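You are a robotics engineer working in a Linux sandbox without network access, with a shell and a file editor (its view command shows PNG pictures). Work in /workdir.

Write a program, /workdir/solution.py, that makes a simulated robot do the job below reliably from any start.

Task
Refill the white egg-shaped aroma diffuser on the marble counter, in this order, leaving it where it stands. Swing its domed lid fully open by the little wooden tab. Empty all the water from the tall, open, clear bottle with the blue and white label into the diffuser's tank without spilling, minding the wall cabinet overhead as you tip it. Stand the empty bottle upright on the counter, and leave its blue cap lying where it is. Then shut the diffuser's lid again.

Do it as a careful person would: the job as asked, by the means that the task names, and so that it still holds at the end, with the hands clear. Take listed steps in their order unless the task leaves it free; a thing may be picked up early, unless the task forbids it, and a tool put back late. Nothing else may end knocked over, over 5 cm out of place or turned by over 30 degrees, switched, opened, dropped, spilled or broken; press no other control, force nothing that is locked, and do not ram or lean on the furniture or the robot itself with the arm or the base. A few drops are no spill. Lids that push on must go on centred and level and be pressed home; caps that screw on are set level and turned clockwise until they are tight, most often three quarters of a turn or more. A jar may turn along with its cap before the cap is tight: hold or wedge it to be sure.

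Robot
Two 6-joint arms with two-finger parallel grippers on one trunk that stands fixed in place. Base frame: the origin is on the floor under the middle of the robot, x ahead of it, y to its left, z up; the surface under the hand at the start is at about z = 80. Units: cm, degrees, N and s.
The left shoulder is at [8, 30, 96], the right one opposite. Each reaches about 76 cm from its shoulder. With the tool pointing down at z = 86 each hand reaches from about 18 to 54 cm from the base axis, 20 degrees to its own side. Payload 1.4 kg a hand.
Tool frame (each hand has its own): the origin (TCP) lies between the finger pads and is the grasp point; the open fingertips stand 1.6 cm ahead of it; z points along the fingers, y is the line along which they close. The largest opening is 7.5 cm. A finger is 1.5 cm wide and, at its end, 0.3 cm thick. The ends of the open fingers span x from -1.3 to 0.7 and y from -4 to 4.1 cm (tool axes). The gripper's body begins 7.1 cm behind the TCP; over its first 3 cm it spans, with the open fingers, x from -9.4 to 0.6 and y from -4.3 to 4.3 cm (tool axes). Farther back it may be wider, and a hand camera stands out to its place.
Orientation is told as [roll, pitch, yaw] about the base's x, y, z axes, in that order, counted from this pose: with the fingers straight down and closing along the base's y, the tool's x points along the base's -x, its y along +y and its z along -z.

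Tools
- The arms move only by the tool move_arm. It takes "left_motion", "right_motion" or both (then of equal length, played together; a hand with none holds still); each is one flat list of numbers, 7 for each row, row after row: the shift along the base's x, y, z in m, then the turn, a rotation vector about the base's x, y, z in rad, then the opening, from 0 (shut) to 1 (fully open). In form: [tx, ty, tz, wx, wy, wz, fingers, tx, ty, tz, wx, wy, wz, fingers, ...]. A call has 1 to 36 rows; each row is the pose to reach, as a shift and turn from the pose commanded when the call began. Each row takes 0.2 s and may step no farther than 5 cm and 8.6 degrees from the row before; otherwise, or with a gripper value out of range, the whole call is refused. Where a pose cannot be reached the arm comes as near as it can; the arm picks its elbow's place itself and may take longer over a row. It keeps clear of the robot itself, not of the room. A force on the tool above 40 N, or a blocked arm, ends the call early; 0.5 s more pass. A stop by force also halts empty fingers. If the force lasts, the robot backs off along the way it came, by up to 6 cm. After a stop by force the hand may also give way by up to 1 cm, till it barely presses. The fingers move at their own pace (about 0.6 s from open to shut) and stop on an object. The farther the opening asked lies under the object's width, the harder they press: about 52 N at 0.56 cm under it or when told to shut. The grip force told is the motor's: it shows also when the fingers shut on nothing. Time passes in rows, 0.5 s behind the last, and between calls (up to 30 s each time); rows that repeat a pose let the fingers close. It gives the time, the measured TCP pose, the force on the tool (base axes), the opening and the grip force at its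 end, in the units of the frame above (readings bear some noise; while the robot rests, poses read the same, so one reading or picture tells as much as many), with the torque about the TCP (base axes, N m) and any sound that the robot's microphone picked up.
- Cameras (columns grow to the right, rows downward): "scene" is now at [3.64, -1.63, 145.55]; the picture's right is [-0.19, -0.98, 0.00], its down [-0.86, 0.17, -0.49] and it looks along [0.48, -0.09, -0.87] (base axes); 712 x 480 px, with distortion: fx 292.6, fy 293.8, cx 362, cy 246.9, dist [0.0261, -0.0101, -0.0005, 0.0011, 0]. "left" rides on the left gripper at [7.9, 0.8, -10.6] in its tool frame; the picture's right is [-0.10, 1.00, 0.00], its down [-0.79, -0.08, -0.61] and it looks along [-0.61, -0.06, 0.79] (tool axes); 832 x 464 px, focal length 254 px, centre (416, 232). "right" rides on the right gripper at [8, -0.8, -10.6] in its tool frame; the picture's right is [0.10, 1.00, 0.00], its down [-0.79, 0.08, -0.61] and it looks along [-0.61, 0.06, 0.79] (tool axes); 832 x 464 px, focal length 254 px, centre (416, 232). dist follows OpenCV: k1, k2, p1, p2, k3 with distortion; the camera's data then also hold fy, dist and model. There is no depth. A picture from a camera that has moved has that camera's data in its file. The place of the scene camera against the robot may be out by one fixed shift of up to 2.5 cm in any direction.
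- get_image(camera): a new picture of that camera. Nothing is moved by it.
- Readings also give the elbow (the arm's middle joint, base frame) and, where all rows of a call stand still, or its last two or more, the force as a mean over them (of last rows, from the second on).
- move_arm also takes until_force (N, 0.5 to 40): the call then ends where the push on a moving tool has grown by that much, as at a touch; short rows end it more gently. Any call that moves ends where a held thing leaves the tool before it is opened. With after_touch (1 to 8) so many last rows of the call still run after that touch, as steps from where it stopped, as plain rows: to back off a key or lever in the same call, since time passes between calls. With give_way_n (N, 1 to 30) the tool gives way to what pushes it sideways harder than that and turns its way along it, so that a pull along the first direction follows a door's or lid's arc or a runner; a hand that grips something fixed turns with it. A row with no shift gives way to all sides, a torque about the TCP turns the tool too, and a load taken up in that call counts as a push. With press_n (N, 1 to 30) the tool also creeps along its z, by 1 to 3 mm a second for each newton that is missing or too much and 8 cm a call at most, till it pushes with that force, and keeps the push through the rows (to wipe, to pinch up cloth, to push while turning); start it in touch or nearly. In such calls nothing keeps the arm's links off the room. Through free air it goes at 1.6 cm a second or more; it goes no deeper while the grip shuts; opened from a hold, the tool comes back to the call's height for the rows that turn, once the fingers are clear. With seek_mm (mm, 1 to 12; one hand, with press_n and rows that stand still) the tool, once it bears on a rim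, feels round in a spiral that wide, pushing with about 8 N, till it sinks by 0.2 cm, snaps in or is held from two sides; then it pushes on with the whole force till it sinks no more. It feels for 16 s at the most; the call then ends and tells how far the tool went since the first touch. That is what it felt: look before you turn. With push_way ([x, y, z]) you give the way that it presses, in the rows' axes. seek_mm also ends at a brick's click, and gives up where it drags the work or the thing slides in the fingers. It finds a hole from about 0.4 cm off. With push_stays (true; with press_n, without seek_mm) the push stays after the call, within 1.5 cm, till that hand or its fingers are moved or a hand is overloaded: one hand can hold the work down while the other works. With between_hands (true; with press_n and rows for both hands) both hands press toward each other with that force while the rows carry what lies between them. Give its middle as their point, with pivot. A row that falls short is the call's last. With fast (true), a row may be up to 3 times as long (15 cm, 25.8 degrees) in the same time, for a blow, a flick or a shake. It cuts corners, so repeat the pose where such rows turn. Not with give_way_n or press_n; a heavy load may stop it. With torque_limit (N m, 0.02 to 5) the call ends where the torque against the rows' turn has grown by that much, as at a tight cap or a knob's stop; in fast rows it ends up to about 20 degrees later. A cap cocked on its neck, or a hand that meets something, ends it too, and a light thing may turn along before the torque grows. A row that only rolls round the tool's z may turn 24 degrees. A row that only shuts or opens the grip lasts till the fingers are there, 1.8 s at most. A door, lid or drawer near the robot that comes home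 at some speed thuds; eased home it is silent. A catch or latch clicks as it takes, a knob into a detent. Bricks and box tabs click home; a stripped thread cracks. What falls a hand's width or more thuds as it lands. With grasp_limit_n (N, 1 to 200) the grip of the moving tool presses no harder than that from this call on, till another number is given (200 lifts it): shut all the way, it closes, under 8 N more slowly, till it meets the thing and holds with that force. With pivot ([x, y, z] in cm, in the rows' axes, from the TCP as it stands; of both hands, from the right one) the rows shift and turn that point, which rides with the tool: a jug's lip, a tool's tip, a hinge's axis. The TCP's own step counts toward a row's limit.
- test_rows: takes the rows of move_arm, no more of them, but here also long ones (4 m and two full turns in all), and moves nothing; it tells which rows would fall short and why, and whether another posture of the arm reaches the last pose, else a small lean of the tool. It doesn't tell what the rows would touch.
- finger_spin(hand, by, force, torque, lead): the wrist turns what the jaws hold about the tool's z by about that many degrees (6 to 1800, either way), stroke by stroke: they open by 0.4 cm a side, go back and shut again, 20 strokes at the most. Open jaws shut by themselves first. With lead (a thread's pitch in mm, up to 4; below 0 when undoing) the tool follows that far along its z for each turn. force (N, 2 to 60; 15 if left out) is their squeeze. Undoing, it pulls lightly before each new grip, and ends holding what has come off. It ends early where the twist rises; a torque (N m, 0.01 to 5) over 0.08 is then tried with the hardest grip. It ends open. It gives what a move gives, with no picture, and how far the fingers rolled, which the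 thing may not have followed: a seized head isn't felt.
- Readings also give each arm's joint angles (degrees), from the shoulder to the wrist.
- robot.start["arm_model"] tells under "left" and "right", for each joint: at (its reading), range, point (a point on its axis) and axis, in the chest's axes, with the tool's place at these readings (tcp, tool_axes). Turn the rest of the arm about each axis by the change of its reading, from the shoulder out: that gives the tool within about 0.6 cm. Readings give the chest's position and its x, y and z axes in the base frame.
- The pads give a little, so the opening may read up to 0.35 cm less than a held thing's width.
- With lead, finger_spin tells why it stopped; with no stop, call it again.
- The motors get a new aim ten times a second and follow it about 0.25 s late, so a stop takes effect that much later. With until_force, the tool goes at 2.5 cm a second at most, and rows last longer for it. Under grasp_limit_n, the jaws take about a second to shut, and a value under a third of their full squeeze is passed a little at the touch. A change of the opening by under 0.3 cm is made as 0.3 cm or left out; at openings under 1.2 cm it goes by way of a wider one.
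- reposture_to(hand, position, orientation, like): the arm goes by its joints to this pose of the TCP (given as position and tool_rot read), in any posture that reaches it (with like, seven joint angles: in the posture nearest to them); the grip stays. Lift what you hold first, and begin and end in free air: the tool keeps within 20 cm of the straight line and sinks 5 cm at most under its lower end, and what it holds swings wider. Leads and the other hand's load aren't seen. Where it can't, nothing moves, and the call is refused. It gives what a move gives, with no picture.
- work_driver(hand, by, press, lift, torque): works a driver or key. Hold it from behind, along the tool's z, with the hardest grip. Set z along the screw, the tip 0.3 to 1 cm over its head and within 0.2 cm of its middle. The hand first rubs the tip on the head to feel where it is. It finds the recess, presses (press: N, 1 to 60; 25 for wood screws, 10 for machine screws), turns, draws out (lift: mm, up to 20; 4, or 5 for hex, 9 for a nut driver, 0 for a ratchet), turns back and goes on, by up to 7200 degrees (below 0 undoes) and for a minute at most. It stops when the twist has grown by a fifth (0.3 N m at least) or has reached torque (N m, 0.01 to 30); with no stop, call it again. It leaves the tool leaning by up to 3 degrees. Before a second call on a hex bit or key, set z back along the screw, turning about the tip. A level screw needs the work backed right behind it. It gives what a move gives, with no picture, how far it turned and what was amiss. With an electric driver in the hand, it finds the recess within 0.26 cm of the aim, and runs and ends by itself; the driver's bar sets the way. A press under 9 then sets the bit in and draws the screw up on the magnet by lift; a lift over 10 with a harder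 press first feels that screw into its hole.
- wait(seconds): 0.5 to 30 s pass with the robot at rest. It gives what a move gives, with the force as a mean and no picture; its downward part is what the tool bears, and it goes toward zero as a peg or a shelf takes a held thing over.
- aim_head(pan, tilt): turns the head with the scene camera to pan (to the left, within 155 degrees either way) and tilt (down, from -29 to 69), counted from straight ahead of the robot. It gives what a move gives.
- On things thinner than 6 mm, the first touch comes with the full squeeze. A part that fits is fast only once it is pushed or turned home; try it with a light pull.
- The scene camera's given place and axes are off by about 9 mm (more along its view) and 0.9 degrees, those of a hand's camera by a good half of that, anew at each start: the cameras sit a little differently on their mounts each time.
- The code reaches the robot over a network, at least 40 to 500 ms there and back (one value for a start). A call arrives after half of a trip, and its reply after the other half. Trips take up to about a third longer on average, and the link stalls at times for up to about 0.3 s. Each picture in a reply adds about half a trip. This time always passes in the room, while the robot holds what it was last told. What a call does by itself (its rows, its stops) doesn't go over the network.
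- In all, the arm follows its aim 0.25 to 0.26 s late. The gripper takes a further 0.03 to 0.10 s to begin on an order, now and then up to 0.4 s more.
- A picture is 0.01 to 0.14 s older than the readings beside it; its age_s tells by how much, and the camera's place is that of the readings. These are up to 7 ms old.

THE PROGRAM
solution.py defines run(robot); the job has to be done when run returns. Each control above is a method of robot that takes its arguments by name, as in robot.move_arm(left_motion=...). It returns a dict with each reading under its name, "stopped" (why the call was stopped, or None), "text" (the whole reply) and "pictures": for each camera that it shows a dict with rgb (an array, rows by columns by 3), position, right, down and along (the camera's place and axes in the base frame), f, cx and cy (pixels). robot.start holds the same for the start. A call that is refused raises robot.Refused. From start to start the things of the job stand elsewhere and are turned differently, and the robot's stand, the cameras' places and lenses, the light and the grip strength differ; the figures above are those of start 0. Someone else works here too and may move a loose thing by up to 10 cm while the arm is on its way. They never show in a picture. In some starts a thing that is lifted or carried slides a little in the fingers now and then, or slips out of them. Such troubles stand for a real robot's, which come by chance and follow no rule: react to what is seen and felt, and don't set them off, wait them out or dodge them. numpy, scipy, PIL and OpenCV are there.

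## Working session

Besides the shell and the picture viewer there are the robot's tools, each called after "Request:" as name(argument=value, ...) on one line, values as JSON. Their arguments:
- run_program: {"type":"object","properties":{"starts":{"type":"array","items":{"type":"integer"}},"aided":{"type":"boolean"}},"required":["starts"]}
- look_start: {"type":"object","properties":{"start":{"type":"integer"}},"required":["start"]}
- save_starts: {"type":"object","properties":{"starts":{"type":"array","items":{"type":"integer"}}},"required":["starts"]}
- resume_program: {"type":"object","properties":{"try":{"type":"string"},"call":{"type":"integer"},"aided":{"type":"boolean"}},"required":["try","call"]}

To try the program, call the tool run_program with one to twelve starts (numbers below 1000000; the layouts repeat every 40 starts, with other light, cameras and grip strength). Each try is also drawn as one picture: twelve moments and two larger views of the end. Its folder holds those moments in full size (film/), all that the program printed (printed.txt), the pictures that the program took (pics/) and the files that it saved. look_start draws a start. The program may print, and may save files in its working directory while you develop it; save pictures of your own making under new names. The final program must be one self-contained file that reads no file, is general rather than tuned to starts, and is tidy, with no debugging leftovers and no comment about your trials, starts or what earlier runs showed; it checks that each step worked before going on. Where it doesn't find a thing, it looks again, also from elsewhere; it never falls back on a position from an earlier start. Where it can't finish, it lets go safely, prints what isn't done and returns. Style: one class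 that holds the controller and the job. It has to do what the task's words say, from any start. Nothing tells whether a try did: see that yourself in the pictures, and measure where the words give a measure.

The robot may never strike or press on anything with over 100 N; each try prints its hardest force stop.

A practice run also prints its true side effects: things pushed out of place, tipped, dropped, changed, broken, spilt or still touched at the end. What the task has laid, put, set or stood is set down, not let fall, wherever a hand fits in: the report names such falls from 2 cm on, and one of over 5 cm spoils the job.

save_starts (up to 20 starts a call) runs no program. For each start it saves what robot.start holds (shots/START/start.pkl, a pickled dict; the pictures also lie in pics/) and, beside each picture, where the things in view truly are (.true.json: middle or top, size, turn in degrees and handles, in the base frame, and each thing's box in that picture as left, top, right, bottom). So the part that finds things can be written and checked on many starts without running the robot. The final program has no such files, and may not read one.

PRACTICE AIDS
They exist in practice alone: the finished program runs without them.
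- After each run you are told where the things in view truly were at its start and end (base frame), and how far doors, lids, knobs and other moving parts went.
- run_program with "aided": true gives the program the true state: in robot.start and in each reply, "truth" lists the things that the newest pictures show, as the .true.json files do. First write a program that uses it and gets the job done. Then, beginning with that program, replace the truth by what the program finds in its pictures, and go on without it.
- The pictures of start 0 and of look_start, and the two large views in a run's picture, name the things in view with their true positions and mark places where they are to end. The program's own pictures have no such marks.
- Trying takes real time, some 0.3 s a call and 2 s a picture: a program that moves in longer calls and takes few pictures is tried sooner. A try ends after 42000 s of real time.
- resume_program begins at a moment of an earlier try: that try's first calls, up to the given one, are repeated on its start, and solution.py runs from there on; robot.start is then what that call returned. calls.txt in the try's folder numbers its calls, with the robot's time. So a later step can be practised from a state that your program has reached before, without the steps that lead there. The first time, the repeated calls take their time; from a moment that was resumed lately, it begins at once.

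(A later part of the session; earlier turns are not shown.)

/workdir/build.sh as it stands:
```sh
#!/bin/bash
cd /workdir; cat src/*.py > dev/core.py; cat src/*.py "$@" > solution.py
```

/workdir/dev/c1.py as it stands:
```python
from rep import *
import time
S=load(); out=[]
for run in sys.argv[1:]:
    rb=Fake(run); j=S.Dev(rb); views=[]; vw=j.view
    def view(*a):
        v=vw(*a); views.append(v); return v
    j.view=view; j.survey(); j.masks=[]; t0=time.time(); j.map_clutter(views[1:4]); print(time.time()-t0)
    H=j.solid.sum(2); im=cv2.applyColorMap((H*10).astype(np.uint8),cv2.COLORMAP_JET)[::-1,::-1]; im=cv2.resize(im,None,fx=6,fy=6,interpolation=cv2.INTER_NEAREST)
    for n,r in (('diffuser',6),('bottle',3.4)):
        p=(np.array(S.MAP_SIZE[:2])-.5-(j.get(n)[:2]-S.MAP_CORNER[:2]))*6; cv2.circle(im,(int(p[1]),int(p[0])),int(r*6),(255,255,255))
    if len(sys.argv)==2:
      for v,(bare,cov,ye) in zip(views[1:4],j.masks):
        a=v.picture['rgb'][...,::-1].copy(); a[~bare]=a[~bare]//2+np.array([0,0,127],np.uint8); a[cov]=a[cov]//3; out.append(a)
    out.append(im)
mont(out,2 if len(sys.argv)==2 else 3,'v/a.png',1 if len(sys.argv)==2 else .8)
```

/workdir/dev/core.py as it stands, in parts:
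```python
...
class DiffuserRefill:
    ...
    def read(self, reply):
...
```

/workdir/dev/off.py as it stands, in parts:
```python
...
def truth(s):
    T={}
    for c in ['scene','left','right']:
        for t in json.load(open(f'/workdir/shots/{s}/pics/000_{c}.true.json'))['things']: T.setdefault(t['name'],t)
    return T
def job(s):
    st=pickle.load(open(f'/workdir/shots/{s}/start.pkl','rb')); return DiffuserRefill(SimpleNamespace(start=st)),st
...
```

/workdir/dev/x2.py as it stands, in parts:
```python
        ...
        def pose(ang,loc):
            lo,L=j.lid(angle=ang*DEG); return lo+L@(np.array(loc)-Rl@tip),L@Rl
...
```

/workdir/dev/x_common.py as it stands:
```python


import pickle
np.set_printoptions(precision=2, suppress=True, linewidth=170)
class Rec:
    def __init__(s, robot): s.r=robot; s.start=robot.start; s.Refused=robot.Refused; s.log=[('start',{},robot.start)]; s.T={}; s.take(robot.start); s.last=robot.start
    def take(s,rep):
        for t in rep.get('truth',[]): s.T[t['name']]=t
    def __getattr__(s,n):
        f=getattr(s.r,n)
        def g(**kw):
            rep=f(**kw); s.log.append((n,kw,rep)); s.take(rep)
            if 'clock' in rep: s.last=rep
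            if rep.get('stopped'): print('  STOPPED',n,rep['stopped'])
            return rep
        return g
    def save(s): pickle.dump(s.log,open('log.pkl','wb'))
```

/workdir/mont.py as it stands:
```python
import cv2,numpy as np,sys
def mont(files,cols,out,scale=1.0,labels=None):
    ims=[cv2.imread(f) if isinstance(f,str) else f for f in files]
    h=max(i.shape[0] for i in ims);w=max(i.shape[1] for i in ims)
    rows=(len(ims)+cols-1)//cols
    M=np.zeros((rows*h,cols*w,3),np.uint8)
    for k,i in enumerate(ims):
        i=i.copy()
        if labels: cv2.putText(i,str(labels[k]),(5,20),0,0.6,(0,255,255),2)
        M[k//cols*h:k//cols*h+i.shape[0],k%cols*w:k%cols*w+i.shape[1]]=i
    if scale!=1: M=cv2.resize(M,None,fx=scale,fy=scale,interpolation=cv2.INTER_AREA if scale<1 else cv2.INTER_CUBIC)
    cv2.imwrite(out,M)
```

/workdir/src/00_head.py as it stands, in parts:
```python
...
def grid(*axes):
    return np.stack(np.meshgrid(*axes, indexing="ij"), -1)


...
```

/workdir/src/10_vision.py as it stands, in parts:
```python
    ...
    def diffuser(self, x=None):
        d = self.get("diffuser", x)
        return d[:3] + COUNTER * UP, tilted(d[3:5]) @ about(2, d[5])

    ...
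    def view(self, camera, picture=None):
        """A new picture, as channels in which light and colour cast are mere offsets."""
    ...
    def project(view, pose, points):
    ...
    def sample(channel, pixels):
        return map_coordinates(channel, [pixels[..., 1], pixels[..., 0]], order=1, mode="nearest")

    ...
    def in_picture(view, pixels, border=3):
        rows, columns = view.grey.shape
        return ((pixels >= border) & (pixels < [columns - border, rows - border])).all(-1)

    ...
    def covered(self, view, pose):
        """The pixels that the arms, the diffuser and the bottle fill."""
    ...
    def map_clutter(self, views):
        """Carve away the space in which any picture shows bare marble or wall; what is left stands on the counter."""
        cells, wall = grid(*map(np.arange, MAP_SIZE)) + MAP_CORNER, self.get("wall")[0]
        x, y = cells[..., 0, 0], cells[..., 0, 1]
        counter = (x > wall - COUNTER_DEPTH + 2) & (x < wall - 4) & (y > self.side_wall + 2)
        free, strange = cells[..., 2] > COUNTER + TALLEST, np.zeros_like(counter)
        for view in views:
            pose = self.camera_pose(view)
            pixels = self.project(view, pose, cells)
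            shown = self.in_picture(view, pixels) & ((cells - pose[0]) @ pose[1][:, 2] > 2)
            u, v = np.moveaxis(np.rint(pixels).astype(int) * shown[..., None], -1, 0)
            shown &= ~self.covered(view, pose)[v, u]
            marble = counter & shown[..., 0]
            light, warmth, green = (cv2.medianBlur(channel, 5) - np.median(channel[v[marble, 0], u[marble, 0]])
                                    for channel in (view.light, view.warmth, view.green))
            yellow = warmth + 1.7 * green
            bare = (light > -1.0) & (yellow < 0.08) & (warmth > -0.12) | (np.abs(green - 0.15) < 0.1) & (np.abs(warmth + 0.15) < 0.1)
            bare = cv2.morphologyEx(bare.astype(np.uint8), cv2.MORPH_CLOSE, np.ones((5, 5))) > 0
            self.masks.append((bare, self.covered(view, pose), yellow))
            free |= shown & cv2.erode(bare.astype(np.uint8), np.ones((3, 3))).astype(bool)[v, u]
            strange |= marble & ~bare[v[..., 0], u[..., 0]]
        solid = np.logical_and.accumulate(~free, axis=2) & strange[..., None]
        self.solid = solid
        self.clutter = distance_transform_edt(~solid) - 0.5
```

View /workdir/v/a.png

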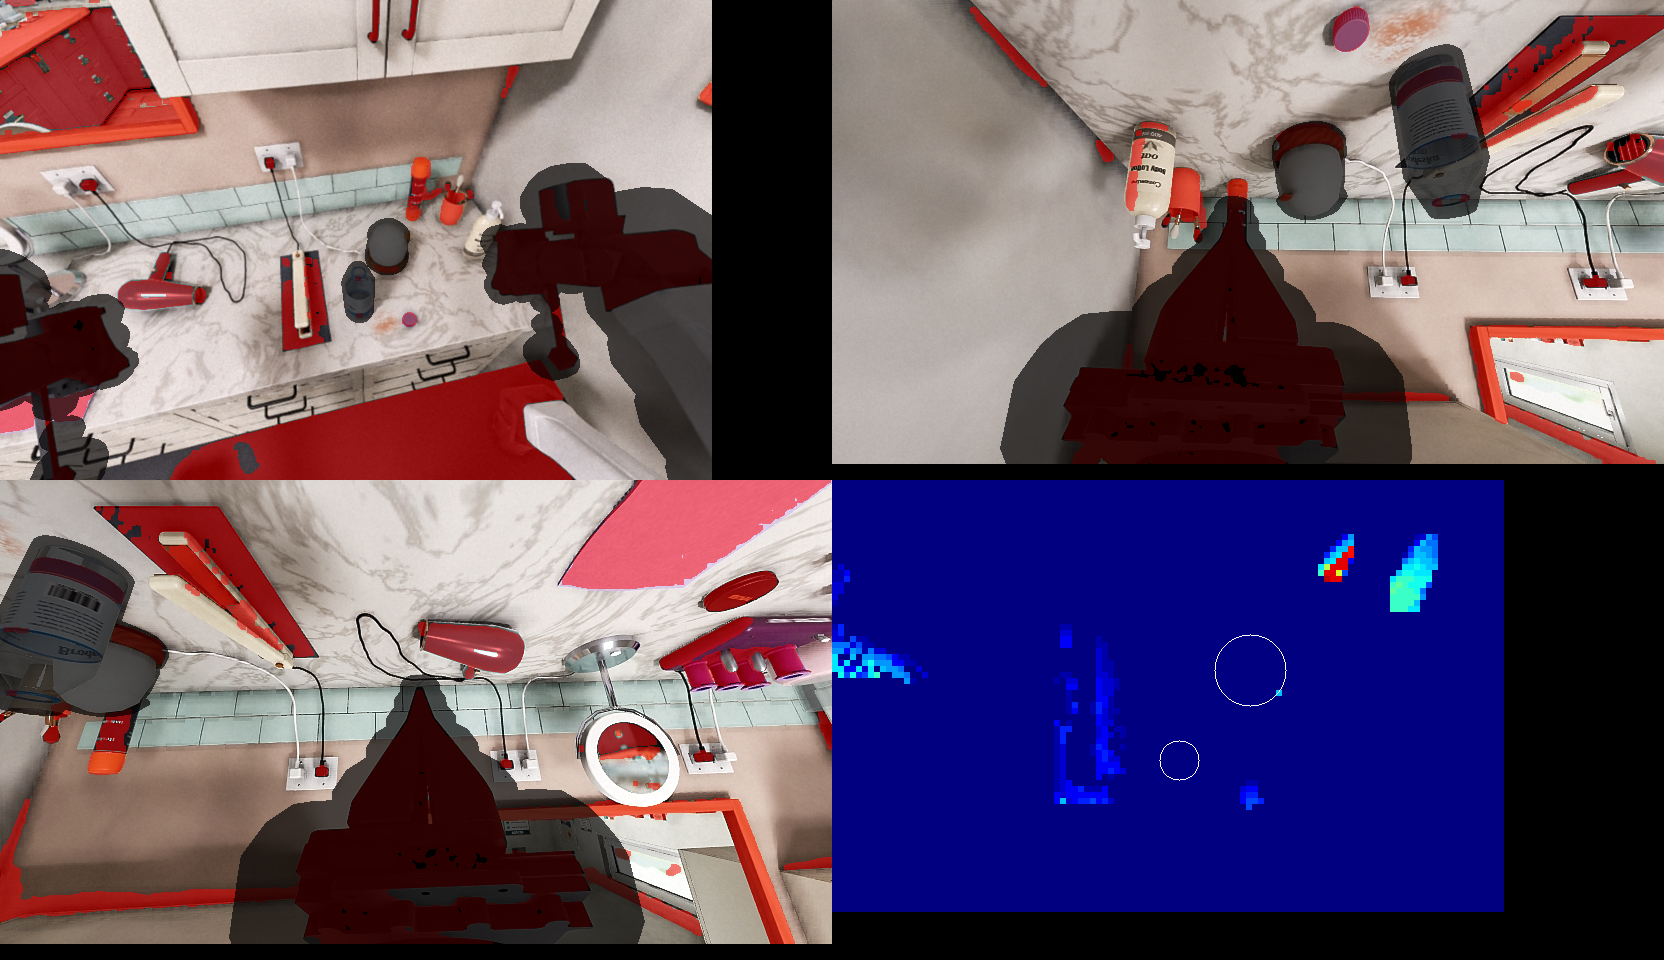

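```bash
cd /workdir && cat > dev/c2.py <<'E'
from off import *
rows=[]
for s in range(0,40,2):
    j,st=job(s); T=truth(s); m=np.array([*(np.array(T['distilled water bottle cap']['centre'][:2])-[33,-20]),0])
    for cam in ('scene','right'):
        v=j.view(cam,st['pictures'][cam]); p=v.picture; pose=(np.array(p['position']),np.column_stack([p['right'],p['down'],p['along']]))
        rg=cv2.medianBlur(-v.green,5); gb=cv2.medianBlur(v.warmth+v.green,5); li=cv2.medianBlur(v.light,5)
        def at(P):
            u=j.project(v,pose,np.array(P,float).reshape(-1,3)+m); u=u[j.in_picture(v,u)]
            return np.column_stack([j.sample(c,u) for c in (rg,gb,li)])
        M=at(grid(np.arange(28,76,1.),np.arange(-30,-3,1.),[80])); m0=np.median(M,0)
        if cam=='right': 
            L=at([[47,-46.5,z] for z in np.arange(84,95,.5)])-m0; W=at(grid([81],np.arange(-30,-5,2.),[98,100]))-m0; Ti=at(grid([80],np.arange(-30,-5,1.),[90,93]))-m0
        else:
            L=at([[x,6.5,86.5-(x-35)*.14] for x in np.arange(37,55,.5)])-m0; W=at(grid([81],np.arange(-30,-5,2.),[98,104]))-m0; Ti=at(grid([80],np.arange(-30,-5,1.),[90,93]))-m0
        M=M-m0; M=M[(np.abs(M[:,2])<.7)&(np.abs(M[:,0])<.2)&(np.abs(M[:,1])<.2)]
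        f=lambda X: np.median(X,0) if len(X) else None
        print(s,cam[0],'m0',m0[:2],'cream',f(L),'wall',f(W),'tile',f(Ti),'vein',f(M[M[:,2]<np.percentile(M[:,2],10)]),'y95 %.3f'%np.percentile(M[:,1]-.7*M[:,0],95))
E
python3 dev/c2.py
```

```text
0 s m0 [0.03 0.02] cream [ 0.03  0.09 -0.28] wall [ 0.15  0.1  -0.39] tile [-0.14 -0.   -0.03] vein [ 0.01  0.02 -0.33] y95 0.025
0 r m0 [0.04 0.02] cream [0.03 0.1  0.01] wall None tile [-0.02 -0.07 -1.58] vein [ 0.02  0.03 -0.4 ] y95 0.031
2 s m0 [0.02 0.03] cream [ 0.04  0.13 -0.01] wall [ 0.14  0.09 -0.36] tile [-0.16 -0.    0.  ] vein [ 0.02  0.02 -0.41] y95 0.027
2 r m0 [0.01 0.03] cream [0.02 0.08 0.39] wall None tile [-0.03 -0.07 -1.01] vein [ 0.01  0.06 -0.47] y95 0.047
4 s m0 [-0.01  0.03] cream [ 0.04  0.12 -0.  ] wall [ 0.14  0.09 -0.33] tile [-0.15 -0.   -0.03] vein [ 0.03  0.03 -0.43] y95 0.018
4 r m0 [0.07 0.06] cream [0.03 0.09 0.02] wall None tile [-0.03 -0.06 -1.18] vein [ 0.03  0.04 -0.42] y95 0.025
6 s m0 [0.05 0.04] cream [ 0.06  0.14 -0.11] wall [ 0.16  0.09 -0.4 ] tile [-0.    0.04 -0.21] vein [ 0.01  0.03 -0.47] y95 0.024
6 r m0 [0.01 0.01] cream [0.03 0.1  0.04] wall None tile [-0.02 -0.03 -0.96] vein [ 0.03  0.06 -0.52] y95 0.045
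8 s m0 [ 0.01 -0.  ] cream [ 0.07  0.17 -0.22] wall [ 0.15  0.09 -0.37] tile [-0.13 -0.   -0.03] vein [ 0.03  0.03 -0.42] y95 0.018
8 r m0 [-0.03 -0.04] cream [0.03 0.09 0.2 ] wall None tile [-0.   -0.04 -1.02] vein [ 0.02  0.02 -0.43] y95 0.014
10 s m0 [0.06 0.03] cream [-0.04 -0.12 -1.57] wall [ 0.15  0.09 -0.39] tile [-0.07  0.02 -0.25] vein [ 0.02  0.01 -0.39] y95 0.013
10 r m0 [0.06 0.01] cream [0.02 0.09 0.1 ] wall None tile [-0.01 -0.05 -1.17] vein [ 0.03  0.03 -0.48] y95 0.018
12 s m0 [0.05 0.05] cream [ 0.03  0.11 -2.05] wall [ 0.15  0.1  -0.4 ] tile [-0.15  0.   -0.04] vein [ 0.01  0.02 -0.36] y95 0.025
12 r m0 [0.01 0.02] cream [ 0.03  0.07 -0.28] wall None tile [-0.03 -0.05 -0.74] vein [ 0.03  0.03 -0.43] y95 0.037
14 s m0 [0.05 0.04] cream [ 0.07  0.18 -0.17] wall [ 0.15  0.09 -0.39] tile [-0.17 -0.01 -0.03] vein [ 0.02  0.03 -0.43] y95 0.017
14 r m0 [0.03 0.05] cream [0.03 0.11 0.18] wall None tile [-0.03 -0.04 -1.16] vein [-0.03  0.07 -0.52] y95 0.081
16 s m0 [ 0.   -0.02] cream [-0.01 -0.06 -2.4 ] wall [ 0.15  0.08 -0.36] tile [-0.1   0.   -0.19] vein [ 0.02  0.01 -0.39] y95 0.018
16 r m0 [ 0.01 -0.01] cream [0.02 0.07 0.36] wall None tile [-0.02 -0.05 -0.85] vein [-0.09 -0.08 -0.47] y95 0.014
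18 s m0 [-0.08 -0.07] cream [0.03 0.12 0.01] wall [ 0.14  0.08 -0.34] tile [-0.15 -0.   -0.02] vein [ 0.01  0.   -0.38] y95 0.014
18 r m0 [0.04 0.02] cream [0.02 0.08 0.3 ] wall None tile [-0.02 -0.07 -1.07] vein [ 0.03  0.03 -0.41] y95 0.016
20 s m0 [-0.05 -0.02] cream [ 0.03  0.09 -0.39] wall [ 0.14  0.09 -0.36] tile [-0.15 -0.   -0.04] vein [ 0.    0.02 -0.41] y95 0.016
20 r m0 [ 0.01 -0.01] cream [0.02 0.08 0.16] wall None tile [-0.03 -0.07 -1.19] vein [-0.01  0.02 -0.22] y95 0.014
22 s m0 [0.01 0.02] cream [0.03 0.12 0.04] wall [ 0.15  0.09 -0.44] tile [-0.14 -0.   -0.07] vein [ 0.    0.04 -0.47] y95 0.028
22 r m0 [0.04 0.04] cream [0.02 0.08 0.3 ] wall None tile [-0.02 -0.07 -1.32] vein [-0.    0.05 -0.44] y95 0.040
24 s m0 [0.04 0.04] cream [ 0.04  0.12 -0.04] wall [ 0.15  0.1  -0.36] tile [-0.11  0.   -0.02] vein [ 0.03  0.03 -0.41] y95 0.021
24 r m0 [0.02 0.01] cream [ 0.02  0.04 -0.33] wall None tile [-0.   -0.02 -1.02] vein [-0.01  0.02 -0.46] y95 0.025
26 s m0 [0.03 0.02] cream [ 0.07  0.16 -0.15] wall [ 0.16  0.08 -0.4 ] tile [-0.15 -0.   -0.02] vein [ 0.01  0.01 -0.27] y95 0.020
26 r m0 [0.05 0.02] cream [ 0.02  0.05 -0.37] wall None tile [-0.06 -0.01 -0.88] vein [ 0.03  0.04 -0.47] y95 0.030
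28 s m0 [0.02 0.04] cream [ 0.06  0.16 -0.16] wall [ 0.15  0.09 -0.38] tile [-0.09  0.01 -0.22] vein [ 0.02  0.01 -0.41] y95 0.017
28 r m0 [0.05 0.03] cream [0.05 0.12 0.14] wall None tile [-0.02 -0.03 -0.95] vein [-0.01  0.02 -0.43] y95 0.027
30 s m0 [0.05 0.02] cream [ 0.04  0.11 -0.01] wall [ 0.16  0.1  -0.36] tile [-0.11 -0.   -0.01] vein [ 0.05  0.03 -0.37] y95 0.016
30 r m0 [0.06 0.03] cream [0.01 0.08 0.13] wall None tile [-0.01 -0.07 -1.15] vein [ 0.05  0.07 -0.49] y95 0.038
32 s m0 [0.   0.03] cream [ 0.07  0.16 -0.52] wall [ 0.14  0.09 -0.35] tile [-0.16 -0.    0.  ] vein [ 0.02  0.04 -0.46] y95 0.035
32 r m0 [0.02 0.05] cream [0.02 0.09 0.26] wall None tile [-0.02 -0.07 -1.28] vein [ 0.01  0.05 -0.45] y95 0.054
34 s m0 [0.03 0.03] cream [ 0.05  0.13 -0.06] wall [ 0.16  0.1  -0.45] tile [-0.15  0.   -0.07] vein [ 0.03  0.04 -0.5 ] y95 0.025
34 r m0 [0.08 0.05] cream [0.02 0.11 0.18] wall None tile [-0.02 -0.04 -1.05] vein [-0.01  0.01 -0.37] y95 0.022
36 s m0 [0.03 0.04] cream [0.03 0.12 0.05] wall [ 0.15  0.1  -0.36] tile [-0.12  0.01 -0.07] vein [ 0.02  0.03 -0.48] y95 0.027
36 r m0 [0.02 0.03] cream [ 0.02  0.04 -0.65] wall None tile [-0.02 -0.07 -1.22] vein [ 0.03  0.04 -0.43] y95 0.021
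38 s m0 [0.15 0.1 ] cream [ 0.05  0.14 -0.07] wall [ 0.15  0.1  -0.36] tile [-0.14 -0.01 -0.02] vein [ 0.03  0.04 -0.46] y95 0.028
38 r m0 [0.05 0.04] cream [0.03 0.11 0.12] wall None tile [-0.02 -0.01 -0.79] vein [-0.01  0.07 -0.41] y95 0.070
```

```bash
cd /workdir && python3 - <<'E'
p='src/10_vision.py'; s=open(p).read()
a=s.index("            yellow = warmth + 1.7 * green\n"); b=s.index("        self.solid = solid")
s=s[:a]+'''            tiles = (np.abs(green - 0.13) < 0.09) & (np.abs(warmth + 0.13) < 0.09)
            odd = (light < -1.0) | ~tiles & ((warmth + 1.7 * green > 0.04) | (warmth < -0.12))
            size = 2 * round(150 / np.linalg.norm(pose[0] - self.diffuser()[0])) + 1
            odd = cv2.morphologyEx(odd.astype(np.uint8), cv2.MORPH_OPEN, np.ones((size, size)))
            odd = cv2.morphologyEx(odd, cv2.MORPH_CLOSE, np.ones((2 * size + 1, 2 * size + 1)))
            self.masks.append((odd == 0, self.covered(view, pose), 0))
            free |= shown & (cv2.dilate(odd, np.ones((3, 3)))[v, u] == 0)
            strange |= marble & (odd[v[..., 0], u[..., 0]] > 0)
        solid = np.logical_and.accumulate(~free, axis=2) & strange[..., None]
'''+s[b:]
open(p,'w').write(s)
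E
./build.sh dev/x_common.py dev/x3.py; python3 dev/c1.py 010_start30
```

```text
0.0908663272857666
```

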